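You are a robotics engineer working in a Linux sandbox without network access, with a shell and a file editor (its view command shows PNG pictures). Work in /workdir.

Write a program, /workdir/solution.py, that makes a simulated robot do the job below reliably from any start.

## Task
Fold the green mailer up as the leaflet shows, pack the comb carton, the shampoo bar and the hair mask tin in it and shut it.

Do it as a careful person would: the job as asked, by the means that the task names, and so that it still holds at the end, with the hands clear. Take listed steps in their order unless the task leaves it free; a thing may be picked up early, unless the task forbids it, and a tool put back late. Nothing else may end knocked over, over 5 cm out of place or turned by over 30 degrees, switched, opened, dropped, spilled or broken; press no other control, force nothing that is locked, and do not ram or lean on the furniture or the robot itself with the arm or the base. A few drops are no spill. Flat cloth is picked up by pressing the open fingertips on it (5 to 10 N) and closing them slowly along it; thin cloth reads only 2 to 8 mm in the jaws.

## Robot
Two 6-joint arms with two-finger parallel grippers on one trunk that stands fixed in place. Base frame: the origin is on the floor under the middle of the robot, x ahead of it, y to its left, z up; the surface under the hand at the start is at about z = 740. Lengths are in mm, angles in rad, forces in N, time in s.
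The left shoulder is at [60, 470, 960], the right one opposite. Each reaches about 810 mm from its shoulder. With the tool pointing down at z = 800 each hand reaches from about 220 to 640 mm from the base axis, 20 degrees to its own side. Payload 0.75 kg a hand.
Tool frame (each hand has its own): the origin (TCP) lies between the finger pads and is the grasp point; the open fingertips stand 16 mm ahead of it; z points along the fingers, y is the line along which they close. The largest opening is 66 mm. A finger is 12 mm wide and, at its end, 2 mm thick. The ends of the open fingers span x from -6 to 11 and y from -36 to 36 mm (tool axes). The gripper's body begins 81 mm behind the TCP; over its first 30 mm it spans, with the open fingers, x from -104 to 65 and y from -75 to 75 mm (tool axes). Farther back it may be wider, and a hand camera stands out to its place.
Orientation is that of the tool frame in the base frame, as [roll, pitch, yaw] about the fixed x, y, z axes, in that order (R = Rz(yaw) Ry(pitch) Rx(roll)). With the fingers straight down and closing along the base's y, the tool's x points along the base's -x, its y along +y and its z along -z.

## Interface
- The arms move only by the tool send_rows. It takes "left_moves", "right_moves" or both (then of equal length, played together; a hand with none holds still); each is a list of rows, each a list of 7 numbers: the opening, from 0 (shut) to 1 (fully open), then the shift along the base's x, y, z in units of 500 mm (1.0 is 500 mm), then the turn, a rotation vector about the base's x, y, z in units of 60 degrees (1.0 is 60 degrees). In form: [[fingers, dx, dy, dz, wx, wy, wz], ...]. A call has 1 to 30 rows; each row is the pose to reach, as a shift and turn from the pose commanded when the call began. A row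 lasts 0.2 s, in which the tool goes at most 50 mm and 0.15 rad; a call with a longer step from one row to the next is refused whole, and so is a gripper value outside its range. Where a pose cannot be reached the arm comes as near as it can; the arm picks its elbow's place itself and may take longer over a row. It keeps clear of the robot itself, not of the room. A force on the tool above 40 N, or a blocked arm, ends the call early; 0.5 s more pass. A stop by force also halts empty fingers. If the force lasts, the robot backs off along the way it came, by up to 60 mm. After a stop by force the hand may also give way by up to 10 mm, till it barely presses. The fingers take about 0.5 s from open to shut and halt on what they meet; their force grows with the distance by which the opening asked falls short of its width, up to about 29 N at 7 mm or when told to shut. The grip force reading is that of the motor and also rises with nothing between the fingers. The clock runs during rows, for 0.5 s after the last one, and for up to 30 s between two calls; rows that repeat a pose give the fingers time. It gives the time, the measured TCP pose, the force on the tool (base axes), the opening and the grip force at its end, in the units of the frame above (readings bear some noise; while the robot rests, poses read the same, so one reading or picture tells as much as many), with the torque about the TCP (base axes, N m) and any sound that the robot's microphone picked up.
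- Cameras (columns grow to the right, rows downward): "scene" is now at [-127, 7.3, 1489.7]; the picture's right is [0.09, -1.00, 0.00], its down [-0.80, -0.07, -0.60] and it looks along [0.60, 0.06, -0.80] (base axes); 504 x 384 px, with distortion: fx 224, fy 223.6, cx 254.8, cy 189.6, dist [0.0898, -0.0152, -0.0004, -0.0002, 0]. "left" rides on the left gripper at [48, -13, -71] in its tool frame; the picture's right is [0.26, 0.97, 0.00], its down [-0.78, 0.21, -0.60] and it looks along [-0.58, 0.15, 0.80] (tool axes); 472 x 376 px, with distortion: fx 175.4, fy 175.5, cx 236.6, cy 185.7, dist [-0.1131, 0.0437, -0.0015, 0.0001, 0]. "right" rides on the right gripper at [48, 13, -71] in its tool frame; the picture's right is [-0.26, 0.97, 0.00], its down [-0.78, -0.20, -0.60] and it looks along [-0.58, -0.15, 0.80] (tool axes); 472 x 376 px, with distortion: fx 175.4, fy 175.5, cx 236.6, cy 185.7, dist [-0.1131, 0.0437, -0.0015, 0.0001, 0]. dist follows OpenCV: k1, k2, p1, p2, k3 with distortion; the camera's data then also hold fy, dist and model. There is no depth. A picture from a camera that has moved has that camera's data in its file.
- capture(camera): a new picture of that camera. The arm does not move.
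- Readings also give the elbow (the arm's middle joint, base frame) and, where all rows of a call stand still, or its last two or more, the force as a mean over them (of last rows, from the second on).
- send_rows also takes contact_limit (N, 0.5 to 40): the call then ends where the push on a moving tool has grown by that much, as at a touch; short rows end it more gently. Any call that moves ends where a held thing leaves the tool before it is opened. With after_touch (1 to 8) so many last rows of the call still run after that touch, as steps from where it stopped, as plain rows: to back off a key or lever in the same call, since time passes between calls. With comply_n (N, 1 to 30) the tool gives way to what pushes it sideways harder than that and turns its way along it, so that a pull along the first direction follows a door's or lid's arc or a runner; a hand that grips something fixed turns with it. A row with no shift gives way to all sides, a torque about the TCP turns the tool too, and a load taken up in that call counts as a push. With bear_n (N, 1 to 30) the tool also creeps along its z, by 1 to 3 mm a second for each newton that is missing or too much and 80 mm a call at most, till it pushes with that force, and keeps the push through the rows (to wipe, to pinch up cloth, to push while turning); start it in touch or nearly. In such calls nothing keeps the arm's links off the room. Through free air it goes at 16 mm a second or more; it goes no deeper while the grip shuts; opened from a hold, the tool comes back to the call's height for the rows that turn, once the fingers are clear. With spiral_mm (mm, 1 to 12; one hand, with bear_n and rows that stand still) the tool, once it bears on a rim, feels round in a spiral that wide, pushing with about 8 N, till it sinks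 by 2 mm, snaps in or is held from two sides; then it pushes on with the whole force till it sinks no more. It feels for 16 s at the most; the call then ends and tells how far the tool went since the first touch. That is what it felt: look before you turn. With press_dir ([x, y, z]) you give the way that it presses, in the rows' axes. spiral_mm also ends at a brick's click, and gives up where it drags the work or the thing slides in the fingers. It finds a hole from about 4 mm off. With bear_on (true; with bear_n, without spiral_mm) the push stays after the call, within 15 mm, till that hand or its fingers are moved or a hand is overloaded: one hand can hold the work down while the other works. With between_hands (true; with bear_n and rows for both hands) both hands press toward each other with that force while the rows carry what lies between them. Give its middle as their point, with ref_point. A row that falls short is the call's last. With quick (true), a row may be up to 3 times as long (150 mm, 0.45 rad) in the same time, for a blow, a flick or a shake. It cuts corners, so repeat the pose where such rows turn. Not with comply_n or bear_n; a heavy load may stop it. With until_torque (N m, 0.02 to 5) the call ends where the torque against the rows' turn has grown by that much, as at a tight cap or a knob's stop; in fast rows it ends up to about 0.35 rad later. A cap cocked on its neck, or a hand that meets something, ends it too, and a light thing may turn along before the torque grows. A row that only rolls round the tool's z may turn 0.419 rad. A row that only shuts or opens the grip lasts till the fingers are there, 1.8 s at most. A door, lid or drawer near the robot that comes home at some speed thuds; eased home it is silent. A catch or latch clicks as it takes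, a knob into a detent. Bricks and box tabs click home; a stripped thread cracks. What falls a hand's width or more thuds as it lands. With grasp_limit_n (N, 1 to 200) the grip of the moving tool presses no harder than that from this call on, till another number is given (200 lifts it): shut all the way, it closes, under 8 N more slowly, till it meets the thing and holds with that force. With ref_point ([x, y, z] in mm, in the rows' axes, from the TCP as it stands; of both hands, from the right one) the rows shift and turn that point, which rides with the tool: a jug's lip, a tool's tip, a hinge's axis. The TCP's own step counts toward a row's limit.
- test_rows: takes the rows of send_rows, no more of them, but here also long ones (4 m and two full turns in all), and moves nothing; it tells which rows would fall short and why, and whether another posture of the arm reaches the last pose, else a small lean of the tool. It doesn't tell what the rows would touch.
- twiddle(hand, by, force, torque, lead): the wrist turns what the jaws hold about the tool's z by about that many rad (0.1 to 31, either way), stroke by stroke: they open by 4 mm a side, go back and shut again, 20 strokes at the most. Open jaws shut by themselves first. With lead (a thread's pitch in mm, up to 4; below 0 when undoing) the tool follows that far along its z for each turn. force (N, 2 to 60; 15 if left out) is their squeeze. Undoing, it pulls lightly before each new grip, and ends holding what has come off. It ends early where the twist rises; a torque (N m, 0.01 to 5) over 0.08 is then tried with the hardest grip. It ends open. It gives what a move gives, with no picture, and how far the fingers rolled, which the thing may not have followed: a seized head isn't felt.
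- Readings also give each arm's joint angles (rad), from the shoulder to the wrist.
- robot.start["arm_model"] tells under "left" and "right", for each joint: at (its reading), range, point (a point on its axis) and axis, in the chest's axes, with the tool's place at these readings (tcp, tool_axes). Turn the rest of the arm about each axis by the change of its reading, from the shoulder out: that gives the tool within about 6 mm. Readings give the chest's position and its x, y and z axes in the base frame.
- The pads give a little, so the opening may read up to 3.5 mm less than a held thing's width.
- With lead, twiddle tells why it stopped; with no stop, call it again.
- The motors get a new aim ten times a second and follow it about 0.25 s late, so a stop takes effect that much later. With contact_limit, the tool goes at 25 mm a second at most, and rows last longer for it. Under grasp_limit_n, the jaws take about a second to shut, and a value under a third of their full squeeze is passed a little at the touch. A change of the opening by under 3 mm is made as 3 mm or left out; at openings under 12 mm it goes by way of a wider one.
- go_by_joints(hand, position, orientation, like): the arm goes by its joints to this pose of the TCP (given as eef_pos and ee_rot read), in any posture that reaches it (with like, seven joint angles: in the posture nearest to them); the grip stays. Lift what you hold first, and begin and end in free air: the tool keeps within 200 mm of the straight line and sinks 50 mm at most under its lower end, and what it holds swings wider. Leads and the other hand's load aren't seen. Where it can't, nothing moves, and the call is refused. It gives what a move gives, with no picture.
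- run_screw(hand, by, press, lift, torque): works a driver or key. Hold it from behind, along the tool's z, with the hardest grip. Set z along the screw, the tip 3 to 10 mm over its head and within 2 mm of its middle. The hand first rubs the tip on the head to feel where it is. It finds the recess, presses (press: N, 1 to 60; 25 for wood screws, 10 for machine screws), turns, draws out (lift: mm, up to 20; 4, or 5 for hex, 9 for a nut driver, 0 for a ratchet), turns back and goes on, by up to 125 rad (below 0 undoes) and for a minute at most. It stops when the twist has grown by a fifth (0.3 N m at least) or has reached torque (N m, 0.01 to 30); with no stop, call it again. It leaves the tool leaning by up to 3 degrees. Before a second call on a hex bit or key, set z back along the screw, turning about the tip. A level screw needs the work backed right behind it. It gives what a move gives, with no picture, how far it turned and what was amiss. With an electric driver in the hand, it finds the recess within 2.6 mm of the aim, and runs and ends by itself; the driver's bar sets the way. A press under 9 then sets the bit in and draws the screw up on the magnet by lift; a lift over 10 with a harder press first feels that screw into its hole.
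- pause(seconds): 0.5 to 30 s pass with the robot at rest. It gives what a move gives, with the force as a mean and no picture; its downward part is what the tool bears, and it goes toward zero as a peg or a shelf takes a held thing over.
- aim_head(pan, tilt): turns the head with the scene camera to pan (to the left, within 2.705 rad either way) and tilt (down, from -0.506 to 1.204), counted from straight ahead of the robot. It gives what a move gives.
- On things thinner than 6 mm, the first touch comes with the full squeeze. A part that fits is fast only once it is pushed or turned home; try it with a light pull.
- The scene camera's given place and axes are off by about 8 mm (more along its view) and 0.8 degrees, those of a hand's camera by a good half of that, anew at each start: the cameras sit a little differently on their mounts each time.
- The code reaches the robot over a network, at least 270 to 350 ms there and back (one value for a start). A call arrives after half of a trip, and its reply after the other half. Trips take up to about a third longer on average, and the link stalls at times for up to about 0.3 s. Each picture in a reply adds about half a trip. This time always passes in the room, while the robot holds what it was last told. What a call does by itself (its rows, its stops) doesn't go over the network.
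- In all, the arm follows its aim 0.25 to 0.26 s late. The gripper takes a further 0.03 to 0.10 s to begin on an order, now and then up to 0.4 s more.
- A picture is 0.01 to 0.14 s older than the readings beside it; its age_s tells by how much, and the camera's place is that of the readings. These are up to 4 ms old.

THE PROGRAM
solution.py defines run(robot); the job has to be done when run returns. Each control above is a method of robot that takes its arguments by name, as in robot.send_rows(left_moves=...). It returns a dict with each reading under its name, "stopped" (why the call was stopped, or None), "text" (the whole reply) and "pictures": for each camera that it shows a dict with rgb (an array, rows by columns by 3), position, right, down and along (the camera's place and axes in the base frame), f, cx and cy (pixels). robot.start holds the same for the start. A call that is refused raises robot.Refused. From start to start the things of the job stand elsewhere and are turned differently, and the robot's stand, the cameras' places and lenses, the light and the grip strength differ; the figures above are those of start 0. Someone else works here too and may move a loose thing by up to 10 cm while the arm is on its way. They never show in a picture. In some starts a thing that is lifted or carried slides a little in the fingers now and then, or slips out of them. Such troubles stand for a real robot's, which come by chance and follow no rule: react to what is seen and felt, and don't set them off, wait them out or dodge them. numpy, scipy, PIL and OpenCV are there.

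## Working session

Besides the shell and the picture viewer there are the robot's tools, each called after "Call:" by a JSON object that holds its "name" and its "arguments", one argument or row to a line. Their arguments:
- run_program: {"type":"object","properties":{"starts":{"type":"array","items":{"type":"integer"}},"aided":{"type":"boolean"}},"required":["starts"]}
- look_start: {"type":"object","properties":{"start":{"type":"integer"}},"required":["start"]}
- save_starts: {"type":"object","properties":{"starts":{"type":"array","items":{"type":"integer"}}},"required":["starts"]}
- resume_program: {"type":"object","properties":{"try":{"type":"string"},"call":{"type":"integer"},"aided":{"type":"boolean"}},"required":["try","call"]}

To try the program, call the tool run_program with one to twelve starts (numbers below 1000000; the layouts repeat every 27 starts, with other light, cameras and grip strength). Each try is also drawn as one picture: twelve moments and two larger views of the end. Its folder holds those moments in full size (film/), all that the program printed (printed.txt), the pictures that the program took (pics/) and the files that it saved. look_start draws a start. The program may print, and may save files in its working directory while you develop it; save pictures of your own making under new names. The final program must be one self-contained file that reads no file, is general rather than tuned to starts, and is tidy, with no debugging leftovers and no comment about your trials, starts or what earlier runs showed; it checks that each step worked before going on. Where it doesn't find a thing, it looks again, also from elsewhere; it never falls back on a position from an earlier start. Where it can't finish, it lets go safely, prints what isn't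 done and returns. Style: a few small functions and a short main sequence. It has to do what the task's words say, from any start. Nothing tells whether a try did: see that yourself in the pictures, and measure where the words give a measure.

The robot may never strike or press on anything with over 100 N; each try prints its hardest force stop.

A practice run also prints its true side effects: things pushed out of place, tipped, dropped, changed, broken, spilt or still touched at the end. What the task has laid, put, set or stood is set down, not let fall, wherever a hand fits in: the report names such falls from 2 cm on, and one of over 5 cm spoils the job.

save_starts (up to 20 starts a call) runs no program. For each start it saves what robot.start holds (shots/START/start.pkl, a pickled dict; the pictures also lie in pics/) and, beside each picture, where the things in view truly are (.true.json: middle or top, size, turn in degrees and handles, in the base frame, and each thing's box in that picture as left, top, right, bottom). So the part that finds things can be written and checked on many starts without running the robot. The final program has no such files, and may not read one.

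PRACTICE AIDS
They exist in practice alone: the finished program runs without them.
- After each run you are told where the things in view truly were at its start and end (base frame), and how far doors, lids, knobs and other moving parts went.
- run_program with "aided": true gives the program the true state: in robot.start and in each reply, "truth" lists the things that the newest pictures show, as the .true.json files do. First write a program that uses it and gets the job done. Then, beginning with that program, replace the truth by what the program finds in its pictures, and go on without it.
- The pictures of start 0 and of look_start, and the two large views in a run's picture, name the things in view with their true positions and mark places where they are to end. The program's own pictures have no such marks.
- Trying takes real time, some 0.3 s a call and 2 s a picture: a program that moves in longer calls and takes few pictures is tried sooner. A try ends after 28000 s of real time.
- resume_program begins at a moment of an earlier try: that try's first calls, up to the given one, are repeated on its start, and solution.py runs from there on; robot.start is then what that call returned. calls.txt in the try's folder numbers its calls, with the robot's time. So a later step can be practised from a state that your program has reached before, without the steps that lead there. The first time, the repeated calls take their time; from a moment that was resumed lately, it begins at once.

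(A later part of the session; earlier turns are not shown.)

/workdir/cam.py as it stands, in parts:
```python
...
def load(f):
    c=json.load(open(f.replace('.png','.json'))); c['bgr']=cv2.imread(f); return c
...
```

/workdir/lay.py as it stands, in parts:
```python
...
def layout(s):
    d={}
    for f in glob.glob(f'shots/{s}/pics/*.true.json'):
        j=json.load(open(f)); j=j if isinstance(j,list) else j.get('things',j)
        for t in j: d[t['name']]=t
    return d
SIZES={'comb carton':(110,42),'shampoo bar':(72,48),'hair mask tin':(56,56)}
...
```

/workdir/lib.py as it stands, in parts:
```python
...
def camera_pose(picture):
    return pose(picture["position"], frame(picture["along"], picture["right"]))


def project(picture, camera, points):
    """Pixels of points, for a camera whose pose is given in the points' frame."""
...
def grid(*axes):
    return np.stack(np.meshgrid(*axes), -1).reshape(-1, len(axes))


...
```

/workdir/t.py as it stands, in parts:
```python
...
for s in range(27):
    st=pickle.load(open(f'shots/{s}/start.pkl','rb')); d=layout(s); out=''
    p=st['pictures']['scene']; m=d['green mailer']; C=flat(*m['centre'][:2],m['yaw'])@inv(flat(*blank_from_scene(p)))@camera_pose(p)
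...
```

View /workdir/v/sweep.png

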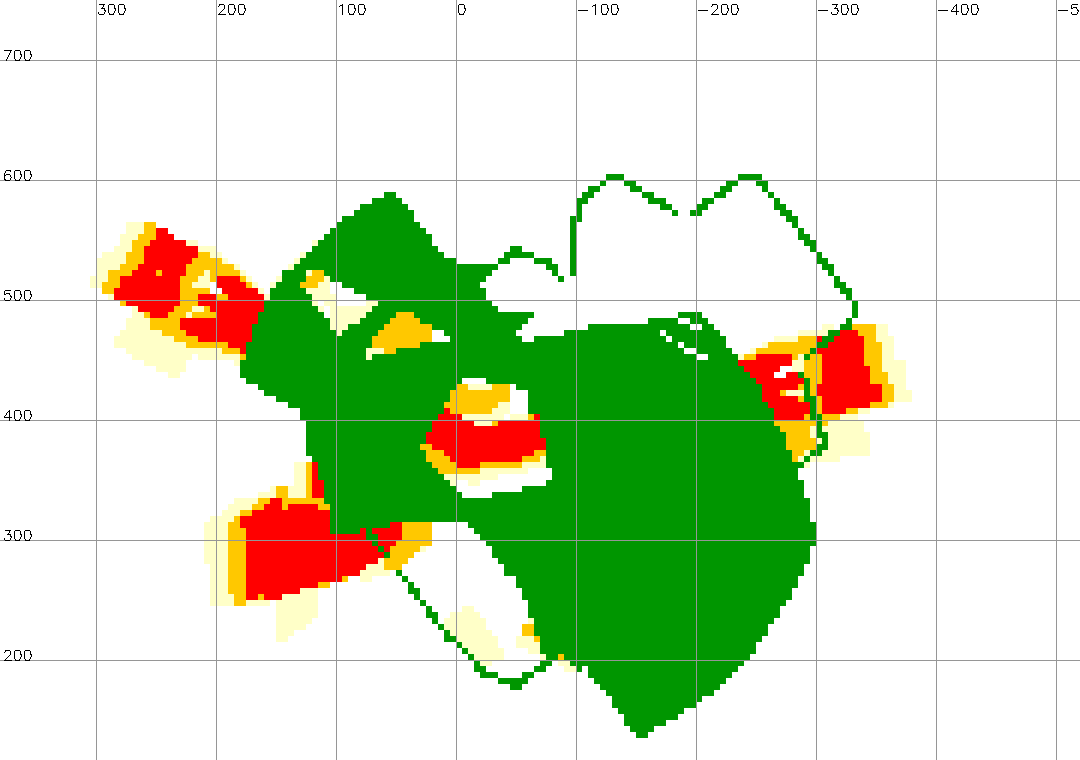

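Call:
{"name": "run_program", "arguments": {
  "starts": [4,5,7,13,17,20,21,24,10],
  "aided": true
}}

```text
start 4: the program ran to its end; ended at 6 s after 5 calls; force stops 0; side effects: none; picture: runs/057_start4/film.png
truly, at the start (base frame, mm): green mailer middle [336.0, -100.0, 741.0], turned -71.0 degrees; comb carton middle [579.0, 148.0, 748.0], turned -115.0 degrees; green mailer inside top [340.0, -98.0, 743.0], turned -71.0 degrees; shampoo bar middle [340.0, 215.0, 750.0], turned 106.0 degrees; hair mask tin middle [505.0, 260.0, 749.0], turned 81.0 degrees; green mailer left inner wall middle [269.0, 95.0, 741.0], turned to 0.0 degrees (shut 90.0, open 0.0); green mailer left back ear middle [386.0, 41.0, 741.0], turned to 0.0 degrees (shut 90.0, open 0.0); green mailer left wall top middle [281.0, 59.0, 741.0], turned to 0.0 degrees (shut 90.0, open 0.0); green mailer back wall middle [426.0, -69.0, 741.0], turned to -0.0 degrees (shut 90.0, open 0.0); green mailer front wall middle [247.0, -131.0, 741.0], turned to 0.0 degrees (shut 90.0, open 0.0); green mailer left lid wing middle [478.0, 64.0, 741.0], turned to 0.0 degrees (shut 90.0, open 0.0); green mailer left outer wall middle [294.0, 22.0, 741.0], turned to -0.0 degrees (shut 90.0, open 0.0); green mailer right outer wall middle [379.0, -222.0, 741.0], turned to -0.0 degrees (shut 90.0, open 0.0); green mailer left front ear middle [210.0, -20.0, 741.0], turned to -0.0 degrees (shut 90.0, open 0.0); green mailer right back ear middle [462.0, -179.0, 741.0], turned to 0.0 degrees (shut 90.0, open 0.0); green mailer right front ear middle [287.0, -240.0, 741.0], turned to -0.0 degrees (shut 90.0, open 0.0)
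truly, at the end (base frame, mm): green mailer middle [336.0, -100.0, 741.0], turned -71.0 degrees; comb carton middle [579.0, 148.0, 748.0], turned -115.0 degrees; green mailer inside top [340.0, -98.0, 743.0], turned -71.0 degrees; shampoo bar middle [340.0, 215.0, 750.0], turned 106.0 degrees; hair mask tin middle [505.0, 260.0, 749.0], turned 81.0 degrees; green mailer right inner wall middle [404.0, -294.0, 741.0], turned to 0.0 degrees (shut 90.0, open 0.0); green mailer right wall top middle [391.0, -258.0, 741.0], turned to 0.0 degrees (shut 90.0, open 0.0); green mailer right front ear middle [287.0, -240.0, 741.0], turned to -0.0 degrees (shut 90.0, open 0.0); green mailer right outer wall middle [379.0, -222.0, 741.0], turned to -0.0 degrees (shut 90.0, open 0.0); green mailer right back ear middle [462.0, -179.0, 741.0], turned to 0.0 degrees (shut 90.0, open 0.0); green mailer front wall middle [247.0, -131.0, 741.0], turned to 0.0 degrees (shut 90.0, open 0.0); green mailer left inner wall middle [269.0, 95.0, 741.0], turned to 0.0 degrees (shut 90.0, open 0.0); green mailer back wall middle [426.0, -69.0, 741.0], turned to -0.0 degrees (shut 90.0, open 0.0); green mailer left wall top middle [281.0, 59.0, 741.0], turned to 0.0 degrees (shut 90.0, open 0.0); green mailer right lid wing middle [549.0, -141.0, 741.0], turned to 0.0 degrees (shut 90.0, open 0.0); green mailer left back ear middle [386.0, 41.0, 741.0], turned to 0.0 degrees (shut 90.0, open 0.0)
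truly, parts that move: green mailer left inner wall turns from 90 (shut) to 0 (open) degrees: 0 at the start, 0 to 0 on the way, 0 at the end; green mailer left back ear turns from 90 (shut) to 0 (open) degrees: 0 at the start, 0 to 0 on the way, 0 at the end; green mailer left wall top turns from 90 (shut) to 0 (open) degrees: 0 at the start, 0 to 0 on the way, 0 at the end; green mailer back wall turns from 90 (shut) to 0 (open) degrees: -0 at the start, -0 to -0 on the way, -0 at the end; green mailer front wall turns from 90 (shut) to 0 (open) degrees: 0 at the start, 0 to 0 on the way, 0 at the end; green mailer left lid wing turns from 90 (shut) to 0 (open) degrees: 0 at the start, 0 to 0 on the way, 0 at the end; green mailer left outer wall turns from 90 (shut) to 0 (open) degrees: -0 at the start, -0 to -0 on the way, -0 at the end; green mailer right outer wall turns from 90 (shut) to 0 (open) degrees: -0 at the start, -0 to -0 on the way, -0 at the end

start 5: the program ran to its end; ended at 6 s after 5 calls; force stops 0; side effects: none; picture: runs/057_start5/film.png
truly, at the start (base frame, mm): green mailer middle [307.0, -153.0, 741.0], turned -118.0 degrees; comb carton middle [555.0, -45.0, 748.0], turned 176.0 degrees; green mailer inside top [311.0, -155.0, 743.0], turned -118.0 degrees; shampoo bar middle [333.0, 109.0, 750.0], turned 79.0 degrees; hair mask tin middle [502.0, 80.0, 749.0], turned 101.0 degrees; green mailer left inner wall middle [404.0, 29.0, 741.0], turned to 0.0 degrees (shut 90.0, open 0.0); green mailer left wall top middle [386.0, -5.0, 741.0], turned to 0.0 degrees (shut 90.0, open 0.0); green mailer left front ear middle [279.0, -7.0, 741.0], turned to -0.0 degrees (shut 90.0, open 0.0); green mailer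 left outer wall middle [367.0, -39.0, 741.0], turned to -0.0 degrees (shut 90.0, open 0.0); green mailer left back ear middle [444.0, -94.0, 741.0], turned to 0.0 degrees (shut 90.0, open 0.0); green mailer front wall middle [224.0, -109.0, 741.0], turned to 0.0 degrees (shut 90.0, open 0.0); green mailer back wall middle [391.0, -198.0, 741.0], turned to -0.0 degrees (shut 90.0, open 0.0); green mailer right outer wall middle [247.0, -267.0, 741.0], turned to -0.0 degrees (shut 90.0, open 0.0); green mailer right back ear middle [335.0, -300.0, 741.0], turned to 0.0 degrees (shut 90.0, open 0.0); green mailer right front ear middle [170.0, -213.0, 741.0], turned to -0.0 degrees (shut 90.0, open 0.0); green mailer right wall top middle [228.0, -302.0, 741.0], turned to 0.0 degrees (shut 90.0, open 0.0)
truly, at the end (base frame, mm): green mailer middle [307.0, -153.0, 741.0], turned -118.0 degrees; comb carton middle [555.0, -45.0, 748.0], turned 176.0 degrees; green mailer inside top [311.0, -155.0, 743.0], turned -118.0 degrees; shampoo bar middle [333.0, 109.0, 750.0], turned 79.0 degrees; hair mask tin middle [502.0, 80.0, 749.0], turned 101.0 degrees; green mailer right back ear middle [335.0, -300.0, 741.0], turned to 0.0 degrees (shut 90.0, open 0.0); green mailer right lid wing middle [422.0, -337.0, 741.0], turned to 0.0 degrees (shut 90.0, open 0.0); green mailer right wall top middle [228.0, -302.0, 741.0], turned to 0.0 degrees (shut 90.0, open 0.0); green mailer right outer wall middle [247.0, -267.0, 741.0], turned to -0.0 degrees (shut 90.0, open 0.0); green mailer right inner wall middle [211.0, -335.0, 741.0], turned to 0.0 degrees (shut 90.0, open 0.0); green mailer back wall middle [391.0, -198.0, 741.0], turned to -0.0 degrees (shut 90.0, open 0.0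); green mailer lid middle [473.0, -241.0, 741.0], turned to -0.0 degrees (shut 90.0, open 0.0); green mailer right front ear middle [170.0, -213.0, 741.0], turned to -0.0 degrees (shut 90.0, open 0.0); green mailer tuck flap middle [552.0, -283.0, 741.0], turned to -0.0 degrees (shut 90.0, open 0.0); green mailer front wall middle [224.0, -109.0, 741.0], turned to 0.0 degrees (shut 90.0, open 0.0); green mailer left back ear middle [444.0, -94.0, 741.0], turned to 0.0 degrees (shut 90.0, open 0.0)
truly, parts that move: green mailer left inner wall turns from 90 (shut) to 0 (open) degrees: 0 at the start, 0 to 0 on the way, 0 at the end; green mailer left wall top turns from 90 (shut) to 0 (open) degrees: 0 at the start, 0 to 0 on the way, 0 at the end; green mailer left front ear turns from 90 (shut) to 0 (open) degrees: -0 at the start, -0 to -0 on the way, -0 at the end; green mailer left outer wall turns from 90 (shut) to 0 (open) degrees: -0 at the start, -0 to -0 on the way, -0 at the end; green mailer left back ear turns from 90 (shut) to 0 (open) degrees: 0 at the start, 0 to 0 on the way, 0 at the end; green mailer front wall turns from 90 (shut) to 0 (open) degrees: 0 at the start, 0 to 0 on the way, 0 at the end; green mailer back wall turns from 90 (shut) to 0 (open) degrees: -0 at the start, -0 to -0 on the way, -0 at the end; green mailer right outer wall turns from 90 (shut) to 0 (open) degrees: -0 at the start, -0 to -0 on the way, -0 at the end

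start 7: the program ran to its end; ended at 6 s after 5 calls; force stops 0; side effects: none; picture: runs/057_start7/film.png
truly, at the start (base frame, mm): green mailer middle [299.0, -259.0, 741.0], turned -106.0 degrees; comb carton middle [603.0, -47.0, 748.0], turned 1.0 degrees; green mailer inside top [303.0, -260.0, 743.0], turned -106.0 degrees; shampoo bar middle [407.0, 65.0, 750.0], turned -90.0 degrees; hair mask tin middle [457.0, -37.0, 749.0], turned -37.0 degrees; green mailer right lid wing middle [449.0, -415.0, 741.0], turned to 0.0 degrees (shut 90.0, open 0.0); green mailer right back ear middle [356.0, -396.0, 741.0], turned to 0.0 degrees (shut 90.0, open 0.0); green mailer left inner wall middle [356.0, -61.0, 741.0], turned to 0.0 degrees (shut 90.0, open 0.0); green mailer right outer wall middle [263.0, -383.0, 741.0], turned to -0.0 degrees (shut 90.0, open 0.0); green mailer lid middle [479.0, -311.0, 741.0], turned to -0.0 degrees (shut 90.0, open 0.0); green mailer back wall middle [390.0, -285.0, 741.0], turned to -0.0 degrees (shut 90.0, open 0.0); green mailer right wall top middle [252.0, -420.0, 741.0], turned to 0.0 degrees (shut 90.0, open 0.0); green mailer left wall top middle [345.0, -97.0, 741.0], turned to 0.0 degrees (shut 90.0, open 0.0); green mailer right inner wall middle [242.0, -457.0, 741.0], turned to 0.0 degrees (shut 90.0, open 0.0); green mailer left outer wall middle [335.0, -135.0, 741.0], turned to -0.0 degrees (shut 90.0, open 0.0); green mailer tuck flap middle [565.0, -335.0, 741.0], turned to -0.0 degrees (shut 90.0, open 0.0)
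truly, at the end (base frame, mm): green mailer middle [299.0, -259.0, 741.0], turned -106.0 degrees; comb carton middle [603.0, -47.0, 748.0], turned 1.0 degrees; green mailer inside top [303.0, -260.0, 743.0], turned -106.0 degrees; shampoo bar middle [407.0, 65.0, 750.0], turned -90.0 degrees; hair mask tin middle [457.0, -37.0, 749.0], turned -37.0 degrees; green mailer right back ear middle [356.0, -396.0, 741.0], turned to 0.0 degrees (shut 90.0, open 0.0); green mailer back wall middle [390.0, -285.0, 741.0], turned to -0.0 degrees (shut 90.0, open 0.0); green mailer right outer wall middle [263.0, -383.0, 741.0], turned to -0.0 degrees (shut 90.0, open 0.0); green mailer right wall top middle [252.0, -420.0, 741.0], turned to 0.0 degrees (shut 90.0, open 0.0); green mailer right lid wing middle [449.0, -415.0, 741.0], turned to 0.0 degrees (shut 90.0, open 0.0); green mailer lid middle [479.0, -311.0, 741.0], turned to -0.0 degrees (shut 90.0, open 0.0); green mailer right inner wall middle [242.0, -457.0, 741.0], turned to 0.0 degrees (shut 90.0, open 0.0); green mailer front wall middle [208.0, -233.0, 741.0], turned to 0.0 degrees (shut 90.0, open 0.0); green mailer left back ear middle [421.0, -173.0, 741.0], turned to 0.0 degrees (shut 90.0, open 0.0); green mailer left outer wall middle [335.0, -135.0, 741.0], turned to -0.0 degrees (shut 90.0, open 0.0); green mailer left lid wing middle [509.0, -206.0, 741.0], turned to 0.0 degrees (shut 90.0, open 0.0)
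truly, parts that move: green mailer right lid wing turns from 90 (shut) to 0 (open) degrees: 0 at the start, 0 to 0 on the way, 0 at the end; green mailer right back ear turns from 90 (shut) to 0 (open) degrees: 0 at the start, 0 to 0 on the way, 0 at the end; green mailer left inner wall turns from 90 (shut) to 0 (open) degrees: 0 at the start, 0 to 0 on the way, 0 at the end; green mailer right outer wall turns from 90 (shut) to 0 (open) degrees: -0 at the start, -0 to -0 on the way, -0 at the end; green mailer lid turns from 90 (shut) to 0 (open) degrees: -0 at the start, -0 to -0 on the way, -0 at the end; green mailer back wall turns from 90 (shut) to 0 (open) degrees: -0 at the start, -0 to -0 on the way, -0 at the end; green mailer right wall top turns from 90 (shut) to 0 (open) degrees: 0 at the start, 0 to 0 on the way, 0 at the end; green mailer left wall top turns from 90 (shut) to 0 (open) degrees: 0 at the start, 0 to 0 on the way, 0 at the end

start 13: the program ran to its end; ended at 7 s after 5 calls; force stops 0; side effects: none; picture: runs/057_start13/film.png
truly, at the start (base frame, mm): green mailer middle [300.0, -200.0, 741.0], turned -109.0 degrees; comb carton middle [544.0, -54.0, 748.0], turned 172.0 degrees; green mailer inside top [303.0, -201.0, 743.0], turned -109.0 degrees; shampoo bar middle [401.0, 115.0, 750.0], turned -41.0 degrees; hair mask tin middle [527.0, 161.0, 749.0], turned -67.0 degrees; green mailer back wall middle [389.0, -230.0, 741.0], turned to -0.0 degrees (shut 90.0, open 0.0); green mailer left inner wall middle [365.0, -4.0, 741.0], turned to 0.0 degrees (shut 90.0, open 0.0); green mailer right back ear middle [351.0, -340.0, 741.0], turned to 0.0 degrees (shut 90.0, open 0.0); green mailer left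 wall top middle [353.0, -41.0, 741.0], turned to 0.0 degrees (shut 90.0, open 0.0); green mailer right outer wall middle [258.0, -322.0, 741.0], turned to -0.0 degrees (shut 90.0, open 0.0); green mailer left front ear middle [248.0, -60.0, 741.0], turned to -0.0 degrees (shut 90.0, open 0.0); green mailer lid middle [477.0, -259.0, 741.0], turned to -0.0 degrees (shut 90.0, open 0.0); green mailer left back ear middle [425.0, -119.0, 741.0], turned to 0.0 degrees (shut 90.0, open 0.0); green mailer front wall middle [210.0, -170.0, 741.0], turned to 0.0 degrees (shut 90.0, open 0.0); green mailer left outer wall middle [341.0, -77.0, 741.0], turned to -0.0 degrees (shut 90.0, open 0.0); green mailer right lid wing middle [443.0, -362.0, 741.0], turned to 0.0 degrees (shut 90.0, open 0.0)
truly, at the end (base frame, mm): green mailer middle [300.0, -200.0, 741.0], turned -109.0 degrees; comb carton middle [544.0, -54.0, 748.0], turned 172.0 degrees; green mailer inside top [303.0, -201.0, 743.0], turned -109.0 degrees; shampoo bar middle [401.0, 115.0, 750.0], turned -41.0 degrees; hair mask tin middle [527.0, 161.0, 749.0], turned -67.0 degrees; green mailer right back ear middle [351.0, -340.0, 741.0], turned to 0.0 degrees (shut 90.0, open 0.0); green mailer right outer wall middle [258.0, -322.0, 741.0], turned to -0.0 degrees (shut 90.0, open 0.0); green mailer right wall top middle [246.0, -359.0, 741.0], turned to 0.0 degrees (shut 90.0, open 0.0); green mailer right lid wing middle [443.0, -362.0, 741.0], turned to 0.0 degrees (shut 90.0, open 0.0); green mailer right inner wall middle [234.0, -395.0, 741.0], turned to 0.0 degrees (shut 90.0, open 0.0); green mailer back wall middle [389.0, -230.0, 741.0], turned to -0.0 degrees (shut 90.0, open 0.0); green mailer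 lid middle [477.0, -259.0, 741.0], turned to -0.0 degrees (shut 90.0, open 0.0); green mailer right front ear middle [174.0, -280.0, 741.0], turned to -0.0 degrees (shut 90.0, open 0.0); green mailer front wall middle [210.0, -170.0, 741.0], turned to 0.0 degrees (shut 90.0, open 0.0); green mailer tuck flap middle [562.0, -288.0, 741.0], turned to -0.0 degrees (shut 90.0, open 0.0); green mailer left back ear middle [425.0, -119.0, 741.0], turned to 0.0 degrees (shut 90.0, open 0.0)
truly, parts that move: green mailer back wall turns from 90 (shut) to 0 (open) degrees: -0 at the start, -0 to -0 on the way, -0 at the end; green mailer left inner wall turns from 90 (shut) to 0 (open) degrees: 0 at the start, 0 to 0 on the way, 0 at the end; green mailer right back ear turns from 90 (shut) to 0 (open) degrees: 0 at the start, 0 to 0 on the way, 0 at the end; green mailer left wall top turns from 90 (shut) to 0 (open) degrees: 0 at the start, 0 to 0 on the way, 0 at the end; green mailer right outer wall turns from 90 (shut) to 0 (open) degrees: -0 at the start, -0 to -0 on the way, -0 at the end; green mailer left front ear turns from 90 (shut) to 0 (open) degrees: -0 at the start, -0 to -0 on the way, -0 at the end; green mailer lid turns from 90 (shut) to 0 (open) degrees: -0 at the start, -0 to -0 on the way, -0 at the end; green mailer left back ear turns from 90 (shut) to 0 (open) degrees: 0 at the start, 0 to 0 on the way, 0 at the end

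start 17: the program ran to its end; ended at 6 s after 5 calls; force stops 0; side effects: none; picture: runs/057_start17/film.png
truly, at the start (base frame, mm): green mailer middle [290.0, -83.0, 741.0], turned -103.0 degrees; comb carton middle [592.0, 120.0, 748.0], turned 5.0 degrees; green mailer inside top [293.0, -84.0, 743.0], turned -103.0 degrees; shampoo bar middle [332.0, 210.0, 750.0], turned -171.0 degrees; hair mask tin middle [489.0, 219.0, 749.0], turned 0.0 degrees; green mailer back wall middle [382.0, -104.0, 741.0], turned to -0.0 degrees (shut 90.0, open 0.0); green mailer right back ear middle [354.0, -217.0, 741.0], turned to 0.0 degrees (shut 90.0, open 0.0); green mailer right outer wall middle [260.0, -208.0, 741.0], turned to -0.0 degrees (shut 90.0, open 0.0); green mailer left back ear middle [407.0, 10.0, 741.0], turned to 0.0 degrees (shut 90.0, open 0.0); green mailer lid middle [472.0, -125.0, 741.0], turned to -0.0 degrees (shut 90.0, open 0.0); green mailer front wall middle [198.0, -61.0, 741.0], turned to 0.0 degrees (shut 90.0, open 0.0); green mailer left outer wall middle [319.0, 43.0, 741.0], turned to -0.0 degrees (shut 90.0, open 0.0); green mailer right wall top middle [252.0, -246.0, 741.0], turned to 0.0 degrees (shut 90.0, open 0.0); green mailer right lid wing middle [448.0, -231.0, 741.0], turned to 0.0 degrees (shut 90.0, open 0.0); green mailer right front ear middle [172.0, -175.0, 741.0], turned to -0.0 degrees (shut 90.0, open 0.0); green mailer left lid wing middle [497.0, -19.0, 741.0], turned to 0.0 degrees (shut 90.0, open 0.0)
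truly, at the end (base frame, mm): green mailer middle [290.0, -83.0, 741.0], turned -103.0 degrees; comb carton middle [592.0, 120.0, 748.0], turned 5.0 degrees; green mailer inside top [293.0, -84.0, 743.0], turned -103.0 degrees; shampoo bar middle [332.0, 210.0, 750.0], turned -171.0 degrees; hair mask tin middle [489.0, 219.0, 749.0], turned 0.0 degrees; green mailer right inner wall middle [243.0, -283.0, 741.0], turned to 0.0 degrees (shut 90.0, open 0.0); green mailer right back ear middle [354.0, -217.0, 741.0], turned to 0.0 degrees (shut 90.0, open 0.0); green mailer right wall top middle [252.0, -246.0, 741.0], turned to 0.0 degrees (shut 90.0, open 0.0); green mailer right outer wall middle [260.0, -208.0, 741.0], turned to -0.0 degrees (shut 90.0, open 0.0); green mailer right lid wing middle [448.0, -231.0, 741.0], turned to 0.0 degrees (shut 90.0, open 0.0); green mailer left inner wall middle [336.0, 118.0, 741.0], turned to 0.0 degrees (shut 90.0, open 0.0); green mailer right front ear middle [172.0, -175.0, 741.0], turned to -0.0 degrees (shut 90.0, open 0.0); green mailer back wall middle [382.0, -104.0, 741.0], turned to -0.0 degrees (shut 90.0, open 0.0); green mailer lid middle [472.0, -125.0, 741.0], turned to -0.0 degrees (shut 90.0, open 0.0); green mailer left wall top middle [327.0, 81.0, 741.0], turned to 0.0 degrees (shut 90.0, open 0.0); green mailer tuck flap middle [559.0, -145.0, 741.0], turned to -0.0 degrees (shut 90.0, open 0.0)
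truly, parts that move: green mailer back wall turns from 90 (shut) to 0 (open) degrees: -0 at the start, -0 to -0 on the way, -0 at the end; green mailer right back ear turns from 90 (shut) to 0 (open) degrees: 0 at the start, 0 to 0 on the way, 0 at the end; green mailer right outer wall turns from 90 (shut) to 0 (open) degrees: -0 at the start, -0 to -0 on the way, -0 at the end; green mailer left back ear turns from 90 (shut) to 0 (open) degrees: 0 at the start, 0 to 0 on the way, 0 at the end; green mailer lid turns from 90 (shut) to 0 (open) degrees: -0 at the start, -0 to -0 on the way, -0 at the end; green mailer front wall turns from 90 (shut) to 0 (open) degrees: 0 at the start, 0 to 0 on the way, 0 at the end; green mailer left outer wall turns from 90 (shut) to 0 (open) degrees: -0 at the start, -0 to -0 on the way, -0 at the end; green mailer right wall top turns from 90 (shut) to 0 (open) degrees: 0 at the start, 0 to 0 on the way, 0 at the end

start 20: the program ran to its end; ended at 6 s after 5 calls; force stops 0; side effects: none; picture: runs/057_start20/film.png
truly, at the start (base frame, mm): green mailer middle [360.0, -157.0, 741.0], turned -111.0 degrees; comb carton middle [654.0, 185.0, 748.0], turned 158.0 degrees; green mailer inside top [364.0, -159.0, 743.0], turned -111.0 degrees; shampoo bar middle [408.0, 214.0, 750.0], turned -66.0 degrees; hair mask tin middle [491.0, 164.0, 749.0], turned 5.0 degrees; green mailer front wall middle [272.0, -123.0, 741.0], turned to 0.0 degrees (shut 90.0, open 0.0); green mailer left front ear middle [315.0, -15.0, 741.0], turned to -0.0 degrees (shut 90.0, open 0.0); green mailer left outer wall middle [406.0, -37.0, 741.0], turned to -0.0 degrees (shut 90.0, open 0.0); green mailer back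 wall middle [448.0, -191.0, 741.0], turned to -0.0 degrees (shut 90.0, open 0.0); green mailer left wall top middle [420.0, -1.0, 741.0], turned to 0.0 degrees (shut 90.0, open 0.0); green mailer right front ear middle [231.0, -232.0, 741.0], turned to -0.0 degrees (shut 90.0, open 0.0); green mailer right outer wall middle [313.0, -278.0, 741.0], turned to -0.0 degrees (shut 90.0, open 0.0); green mailer left back ear middle [489.0, -82.0, 741.0], turned to 0.0 degrees (shut 90.0, open 0.0); green mailer left inner wall middle [434.0, 35.0, 741.0], turned to 0.0 degrees (shut 90.0, open 0.0); green mailer right back ear middle [405.0, -299.0, 741.0], turned to 0.0 degrees (shut 90.0, open 0.0); green mailer right wall top middle [299.0, -314.0, 741.0], turned to 0.0 degrees (shut 90.0, open 0.0)
truly, at the end (base frame, mm): green mailer middle [360.0, -157.0, 741.0], turned -111.0 degrees; comb carton middle [654.0, 185.0, 748.0], turned 158.0 degrees; green mailer inside top [364.0, -159.0, 743.0], turned -111.0 degrees; shampoo bar middle [408.0, 214.0, 750.0], turned -66.0 degrees; hair mask tin middle [491.0, 164.0, 749.0], turned 5.0 degrees; green mailer right wall top middle [299.0, -314.0, 741.0], turned to 0.0 degrees (shut 90.0, open 0.0); green mailer right inner wall middle [286.0, -350.0, 741.0], turned to 0.0 degrees (shut 90.0, open 0.0); green mailer right outer wall middle [313.0, -278.0, 741.0], turned to -0.0 degrees (shut 90.0, open 0.0); green mailer right back ear middle [405.0, -299.0, 741.0], turned to 0.0 degrees (shut 90.0, open 0.0); green mailer right front ear middle [231.0, -232.0, 741.0], turned to -0.0 degrees (shut 90.0, open 0.0); green mailer right lid wing middle [496.0, -326.0, 741.0], turned to 0.0 degrees (shut 90.0, open 0.0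); green mailer back wall middle [448.0, -191.0, 741.0], turned to -0.0 degrees (shut 90.0, open 0.0); green mailer front wall middle [272.0, -123.0, 741.0], turned to 0.0 degrees (shut 90.0, open 0.0); green mailer lid middle [535.0, -225.0, 741.0], turned to -0.0 degrees (shut 90.0, open 0.0); green mailer tuck flap middle [618.0, -257.0, 741.0], turned to -0.0 degrees (shut 90.0, open 0.0); green mailer left back ear middle [489.0, -82.0, 741.0], turned to 0.0 degrees (shut 90.0, open 0.0)
truly, parts that move: green mailer front wall turns from 90 (shut) to 0 (open) degrees: 0 at the start, 0 to 0 on the way, 0 at the end; green mailer left front ear turns from 90 (shut) to 0 (open) degrees: -0 at the start, -0 to -0 on the way, -0 at the end; green mailer left outer wall turns from 90 (shut) to 0 (open) degrees: -0 at the start, -0 to -0 on the way, -0 at the end; green mailer back wall turns from 90 (shut) to 0 (open) degrees: -0 at the start, -0 to -0 on the way, -0 at the end; green mailer left wall top turns from 90 (shut) to 0 (open) degrees: 0 at the start, 0 to 0 on the way, 0 at the end; green mailer right front ear turns from 90 (shut) to 0 (open) degrees: -0 at the start, -0 to -0 on the way, -0 at the end; green mailer right outer wall turns from 90 (shut) to 0 (open) degrees: -0 at the start, -0 to -0 on the way, -0 at the end; green mailer left back ear turns from 90 (shut) to 0 (open) degrees: 0 at the start, 0 to 0 on the way, 0 at the end

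start 21: the program ran to its end; ended at 6 s after 5 calls; force stops 0; side effects: none; picture: runs/057_start21/film.png
truly, at the start (base frame, mm): green mailer middle [357.0, -160.0, 741.0], turned -104.0 degrees; comb carton middle [633.0, 69.0, 748.0], turned -169.0 degrees; green mailer inside top [361.0, -161.0, 743.0], turned -104.0 degrees; shampoo bar middle [480.0, 189.0, 750.0], turned -168.0 degrees; hair mask tin middle [510.0, 90.0, 749.0], turned -63.0 degrees; green mailer left inner wall middle [406.0, 40.0, 741.0], turned to 0.0 degrees (shut 90.0, open 0.0); green mailer left wall top middle [397.0, 3.0, 741.0], turned to 0.0 degrees (shut 90.0, open 0.0); green mailer left front ear middle [295.0, -25.0, 741.0], turned to -0.0 degrees (shut 90.0, open 0.0); green mailer front wall middle [266.0, -138.0, 741.0], turned to 0.0 degrees (shut 90.0, open 0.0); green mailer left outer wall middle [388.0, -35.0, 741.0], turned to -0.0 degrees (shut 90.0, open 0.0); green mailer back wall middle [449.0, -183.0, 741.0], turned to -0.0 degrees (shut 90.0, open 0.0); green mailer right front ear middle [239.0, -251.0, 741.0], turned to -0.0 degrees (shut 90.0, open 0.0); green mailer right outer wall middle [326.0, -286.0, 741.0], turned to -0.0 degrees (shut 90.0, open 0.0); green mailer left back ear middle [475.0, -70.0, 741.0], turned to 0.0 degrees (shut 90.0, open 0.0); green mailer right back ear middle [420.0, -296.0, 741.0], turned to 0.0 degrees (shut 90.0, open 0.0); green mailer right wall top middle [317.0, -323.0, 741.0], turned to 0.0 degrees (shut 90.0, open 0.0)
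truly, at the end (base frame, mm): green mailer middle [357.0, -160.0, 741.0], turned -104.0 degrees; comb carton middle [633.0, 69.0, 748.0], turned -169.0 degrees; green mailer inside top [361.0, -161.0, 743.0], turned -104.0 degrees; shampoo bar middle [480.0, 189.0, 750.0], turned -168.0 degrees; hair mask tin middle [510.0, 90.0, 749.0], turned -63.0 degrees; green mailer right wall top middle [317.0, -323.0, 741.0], turned to 0.0 degrees (shut 90.0, open 0.0); green mailer right inner wall middle [308.0, -361.0, 741.0], turned to 0.0 degrees (shut 90.0, open 0.0); green mailer right outer wall middle [326.0, -286.0, 741.0], turned to -0.0 degrees (shut 90.0, open 0.0); green mailer right back ear middle [420.0, -296.0, 741.0], turned to 0.0 degrees (shut 90.0, open 0.0); green mailer right front ear middle [239.0, -251.0, 741.0], turned to -0.0 degrees (shut 90.0, open 0.0); green mailer right lid wing middle [513.0, -311.0, 741.0], turned to 0.0 degrees (shut 90.0, open 0.0); green mailer back wall middle [449.0, -183.0, 741.0], turned to -0.0 degrees (shut 90.0, open 0.0); green mailer front wall middle [266.0, -138.0, 741.0], turned to 0.0 degrees (shut 90.0, open 0.0); green mailer lid middle [539.0, -205.0, 741.0], turned to -0.0 degrees (shut 90.0, open 0.0); green mailer left back ear middle [475.0, -70.0, 741.0], turned to 0.0 degrees (shut 90.0, open 0.0); green mailer tuck flap middle [626.0, -226.0, 741.0], turned to -0.0 degrees (shut 90.0, open 0.0)
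truly, parts that move: green mailer left inner wall turns from 90 (shut) to 0 (open) degrees: 0 at the start, 0 to 0 on the way, 0 at the end; green mailer left wall top turns from 90 (shut) to 0 (open) degrees: 0 at the start, 0 to 0 on the way, 0 at the end; green mailer left front ear turns from 90 (shut) to 0 (open) degrees: -0 at the start, -0 to -0 on the way, -0 at the end; green mailer front wall turns from 90 (shut) to 0 (open) degrees: 0 at the start, 0 to 0 on the way, 0 at the end; green mailer left outer wall turns from 90 (shut) to 0 (open) degrees: -0 at the start, -0 to -0 on the way, -0 at the end; green mailer back wall turns from 90 (shut) to 0 (open) degrees: -0 at the start, -0 to -0 on the way, -0 at the end; green mailer right front ear turns from 90 (shut) to 0 (open) degrees: -0 at the start, -0 to -0 on the way, -0 at the end; green mailer right outer wall turns from 90 (shut) to 0 (open) degrees: -0 at the start, -0 to -0 on the way, -0 at the end

start 24: the program ran to its end; ended at 7 s after 5 calls; force stops 0; side effects: none; picture: runs/057_start24/film.png
truly, at the start (base frame, mm): green mailer middle [289.0, -205.0, 741.0], turned -113.0 degrees; comb carton middle [524.0, -18.0, 748.0], turned -133.0 degrees; green mailer inside top [292.0, -206.0, 743.0], turned -113.0 degrees; shampoo bar middle [303.0, 149.0, 750.0], turned -119.0 degrees; hair mask tin middle [417.0, 211.0, 749.0], turned 123.0 degrees; green mailer lid middle [462.0, -277.0, 741.0], turned to -0.0 degrees (shut 90.0, open 0.0); green mailer back wall middle [376.0, -241.0, 741.0], turned to -0.0 degrees (shut 90.0, open 0.0); green mailer right lid wing middle [420.0, -377.0, 741.0], turned to 0.0 degrees (shut 90.0, open 0.0); green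 mailer tuck flap middle [544.0, -311.0, 741.0], turned to -0.0 degrees (shut 90.0, open 0.0); green mailer right back ear middle [330.0, -348.0, 741.0], turned to 0.0 degrees (shut 90.0, open 0.0); green mailer left lid wing middle [503.0, -176.0, 741.0], turned to 0.0 degrees (shut 90.0, open 0.0); green mailer left back ear middle [419.0, -133.0, 741.0], turned to 0.0 degrees (shut 90.0, open 0.0); green mailer right outer wall middle [239.0, -324.0, 741.0], turned to -0.0 degrees (shut 90.0, open 0.0); green mailer right wall top middle [224.0, -360.0, 741.0], turned to 0.0 degrees (shut 90.0, open 0.0); green mailer left outer wall middle [338.0, -86.0, 741.0], turned to -0.0 degrees (shut 90.0, open 0.0); mailer leaflet middle [732.0, -176.0, 873.0], turned -92.0 degrees
truly, at the end (base frame, mm): green mailer middle [289.0, -205.0, 741.0], turned -113.0 degrees; comb carton middle [524.0, -18.0, 748.0], turned -133.0 degrees; green mailer inside top [292.0, -206.0, 743.0], turned -113.0 degrees; shampoo bar middle [303.0, 149.0, 750.0], turned -119.0 degrees; hair mask tin middle [417.0, 211.0, 749.0], turned 123.0 degrees; green mailer right back ear middle [330.0, -348.0, 741.0], turned to 0.0 degrees (shut 90.0, open 0.0); green mailer right lid wing middle [420.0, -377.0, 741.0], turned to 0.0 degrees (shut 90.0, open 0.0); green mailer right outer wall middle [239.0, -324.0, 741.0], turned to -0.0 degrees (shut 90.0, open 0.0); green mailer back wall middle [376.0, -241.0, 741.0], turned to -0.0 degrees (shut 90.0, open 0.0); green mailer right wall top middle [224.0, -360.0, 741.0], turned to 0.0 degrees (shut 90.0, open 0.0); green mailer lid middle [462.0, -277.0, 741.0], turned to -0.0 degrees (shut 90.0, open 0.0); green mailer right inner wall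 middle [210.0, -395.0, 741.0], turned to 0.0 degrees (shut 90.0, open 0.0); green mailer right front ear middle [158.0, -277.0, 741.0], turned to -0.0 degrees (shut 90.0, open 0.0); green mailer tuck flap middle [544.0, -311.0, 741.0], turned to -0.0 degrees (shut 90.0, open 0.0); green mailer front wall middle [202.0, -169.0, 741.0], turned to 0.0 degrees (shut 90.0, open 0.0); green mailer left back ear middle [419.0, -133.0, 741.0], turned to 0.0 degrees (shut 90.0, open 0.0)
truly, parts that move: green mailer lid turns from 90 (shut) to 0 (open) degrees: -0 at the start, -0 to -0 on the way, -0 at the end; green mailer back wall turns from 90 (shut) to 0 (open) degrees: -0 at the start, -0 to -0 on the way, -0 at the end; green mailer right lid wing turns from 90 (shut) to 0 (open) degrees: 0 at the start, 0 to 0 on the way, 0 at the end; green mailer tuck flap turns from 90 (shut) to 0 (open) degrees: -0 at the start, -0 to -0 on the way, -0 at the end; green mailer right back ear turns from 90 (shut) to 0 (open) degrees: 0 at the start, 0 to 0 on the way, 0 at the end; green mailer left lid wing turns from 90 (shut) to 0 (open) degrees: 0 at the start, 0 to 0 on the way, 0 at the end; green mailer left back ear turns from 90 (shut) to 0 (open) degrees: 0 at the start, 0 to 0 on the way, 0 at the end; green mailer right outer wall turns from 90 (shut) to 0 (open) degrees: -0 at the start, -0 to -0 on the way, -0 at the end

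start 10: the program ran to its end; ended at 6 s after 5 calls; force stops 0; side effects: none; picture: runs/057_start10/film.png
truly, at the start (base frame, mm): green mailer middle [327.0, -95.0, 741.0], turned -52.0 degrees; comb carton middle [444.0, 229.0, 748.0], turned -83.0 degrees; green mailer inside top [330.0, -92.0, 743.0], turned -52.0 degrees; shampoo bar middle [557.0, 222.0, 750.0], turned -52.0 degrees; hair mask tin middle [345.0, 185.0, 749.0], turned 160.0 degrees; green mailer left lid wing middle [408.0, 106.0, 741.0], turned to 0.0 degrees (shut 90.0, open 0.0); green mailer tuck flap middle [545.0, 76.0, 741.0], turned to -0.0 degrees (shut 90.0, open 0.0); green mailer front wall middle [253.0, -153.0, 741.0], turned to 0.0 degrees (shut 90.0, open 0.0); green mailer left outer wall middle [248.0, 7.0, 741.0], turned to -0.0 degrees (shut 90.0, open 0.0); green mailer left front ear middle [182.0, -61.0, 741.0], turned to -0.0 degrees (shut 90.0, open 0.0); green mailer left back ear middle [329.0, 54.0, 741.0], turned to 0.0 degrees (shut 90.0, open 0.0); green mailer back wall middle [402.0, -37.0, 741.0], turned to -0.0 degrees (shut 90.0, open 0.0); green mailer left wall top middle [224.0, 37.0, 741.0], turned to 0.0 degrees (shut 90.0, open 0.0); green mailer lid middle [475.0, 21.0, 741.0], turned to -0.0 degrees (shut 90.0, open 0.0); green mailer left inner wall middle [200.0, 67.0, 741.0], turned to 0.0 degrees (shut 90.0, open 0.0); green mailer right outer wall middle [407.0, -196.0, 741.0], turned to -0.0 degrees (shut 90.0, open 0.0)
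truly, at the end (base frame, mm): green mailer middle [327.0, -95.0, 741.0], turned -52.0 degrees; comb carton middle [444.0, 229.0, 748.0], turned -83.0 degrees; green mailer inside top [330.0, -92.0, 743.0], turned -52.0 degrees; shampoo bar middle [557.0, 222.0, 750.0], turned -52.0 degrees; hair mask tin middle [345.0, 185.0, 749.0], turned 160.0 degrees; green mailer right front ear middle [326.0, -244.0, 741.0], turned to -0.0 degrees (shut 90.0, open 0.0); green mailer right inner wall middle [454.0, -257.0, 741.0], turned to 0.0 degrees (shut 90.0, open 0.0); green mailer right wall top middle [431.0, -227.0, 741.0], turned to 0.0 degrees (shut 90.0, open 0.0); green mailer right outer wall middle [407.0, -196.0, 741.0], turned to -0.0 degrees (shut 90.0, open 0.0); green mailer front wall middle [253.0, -153.0, 741.0], turned to 0.0 degrees (shut 90.0, open 0.0); green mailer left lid wing middle [408.0, 106.0, 741.0], turned to 0.0 degrees (shut 90.0, open 0.0); green mailer right back ear middle [472.0, -129.0, 741.0], turned to 0.0 degrees (shut 90.0, open 0.0); green mailer left back ear middle [329.0, 54.0, 741.0], turned to 0.0 degrees (shut 90.0, open 0.0); green mailer left inner wall middle [200.0, 67.0, 741.0], turned to 0.0 degrees (shut 90.0, open 0.0); green mailer back wall middle [402.0, -37.0, 741.0], turned to -0.0 degrees (shut 90.0, open 0.0); green mailer left wall top middle [224.0, 37.0, 741.0], turned to 0.0 degrees (shut 90.0, open 0.0)
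truly, parts that move: green mailer left lid wing turns from 90 (shut) to 0 (open) degrees: 0 at the start, 0 to 0 on the way, 0 at the end; green mailer tuck flap turns from 90 (shut) to 0 (open) degrees: -0 at the start, -0 to -0 on the way, -0 at the end; green mailer front wall turns from 90 (shut) to 0 (open) degrees: 0 at the start, 0 to 0 on the way, 0 at the end; green mailer left outer wall turns from 90 (shut) to 0 (open) degrees: -0 at the start, -0 to -0 on the way, -0 at the end; green mailer left front ear turns from 90 (shut) to 0 (open) degrees: -0 at the start, -0 to -0 on the way, -0 at the end; green mailer left back ear turns from 90 (shut) to 0 (open) degrees: 0 at the start, 0 to 0 on the way, 0 at the end; green mailer back wall turns from 90 (shut) to 0 (open) degrees: -0 at the start, -0 to -0 on the way, -0 at the end; green mailer left wall top turns from 90 (shut) to 0 (open) degrees: 0 at the start, 0 to 0 on the way, 0 at the end
```

```bash
cd /workdir && ls runs/057_start4/pics; python3 - <<'E'
import cv2,glob,numpy as np
ims=[]
for s in [4,5,7,13,17,20,21,24,10]:
    f=sorted(glob.glob(f'runs/057_start{s}/pics/*scene.png'))
    im=cv2.imread(f[-2])[40:300]; cv2.putText(im,str(s),(3,15),0,.6,(255,255,255)); ims.append(im)
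cv2.imwrite('v/a.png',np.vstack([np.hstack(ims[i:i+3]) for i in (0,3,6)]))
E
```

```text
000_left.json
000_left.png
000_right.json
000_right.png
000_scene.json
000_scene.png
003_scene.json
003_scene.png
005_scene.json
005_scene.png
```

View /workdir/v/a.png

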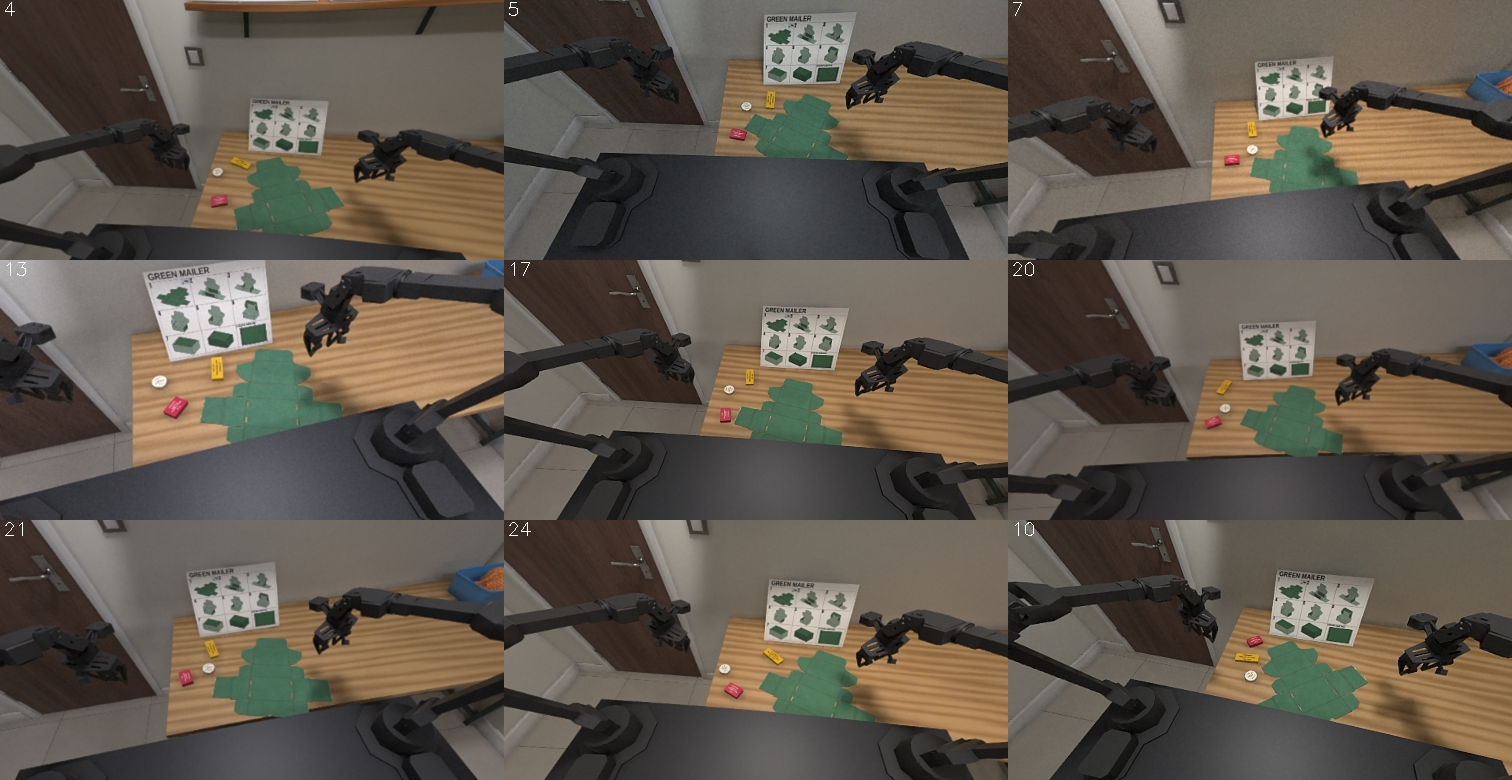

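```bash
cd /workdir && python3 - <<'E'
from lay import *
d=layout(9)
for k in d:
    if 'inside' in k or k in SIZES or k=='green mailer' or 'leaf' in k: print(d[k])
import pickle
tiles=[]
for s in range(27):
    st=pickle.load(open(f'shots/{s}/start.pkl','rb')); p=st['pictures']['scene']
    g=grid(np.arange(400,-900,-4.),np.arange(900,100,-4.)); c=np.c_[g[:,1],g[:,0],g[:,0]*0+740]
    px=project(p,camera_pose(p),c).reshape(200,325,2).astype(np.float32)
    im=cv2.remap(np.asarray(p['rgb'])[...,::-1].copy(),px[...,0],px[...,1],1)
    for x,y in ((310,-590),(420,-590),(530,-590),(330,0)): cv2.circle(im,(int((400-y)/4),int((900-x)/4)),10,(255,255,0))
    cv2.putText(im,str(s),(3,15),0,.5,(255,255,255)); tiles.append(im)
tiles+=[tiles[0]*0]*3
cv2.imwrite('v/a.png',np.vstack([np.hstack(tiles[i:i+5]) for i in range(0,30,5)]))
E
```

```text
{'name': 'green mailer', 'centre': [345.0, -78.0, 741.0], 'size': [186.0, 118.0, 3.0], 'yaw': -98.0, 'tilt': 0, 'foot_top_z': [740.0, 743.0], 'box': [-81, -140, 143, 95]}
{'name': 'comb carton', 'centre': [568.0, 249.0, 748.0], 'size': [110.0, 42.0, 16.0], 'yaw': 157.0, 'tilt': 0, 'foot_top_z': [740.0, 756.0], 'box': [208, 170, 247, 207]}
{'name': 'green mailer inside', 'top': [349.0, -79.0, 743.0], 'size': [142.0, 91.0], 'yaw': -98.0}
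{'name': 'shampoo bar', 'centre': [431.0, 246.0, 750.0], 'size': [72.0, 48.0, 20.0], 'yaw': 174.0, 'tilt': 0, 'foot_top_z': [740.0, 760.0], 'box': [227, 119, 262, 160]}
{'name': 'hair mask tin', 'centre': [485.0, 117.0, 749.0], 'size': [56.0, 56.0, 18.0], 'yaw': -18.0, 'tilt': 0, 'foot_top_z': [740.0, 758.0], 'box': [167, 131, 194, 157]}
```

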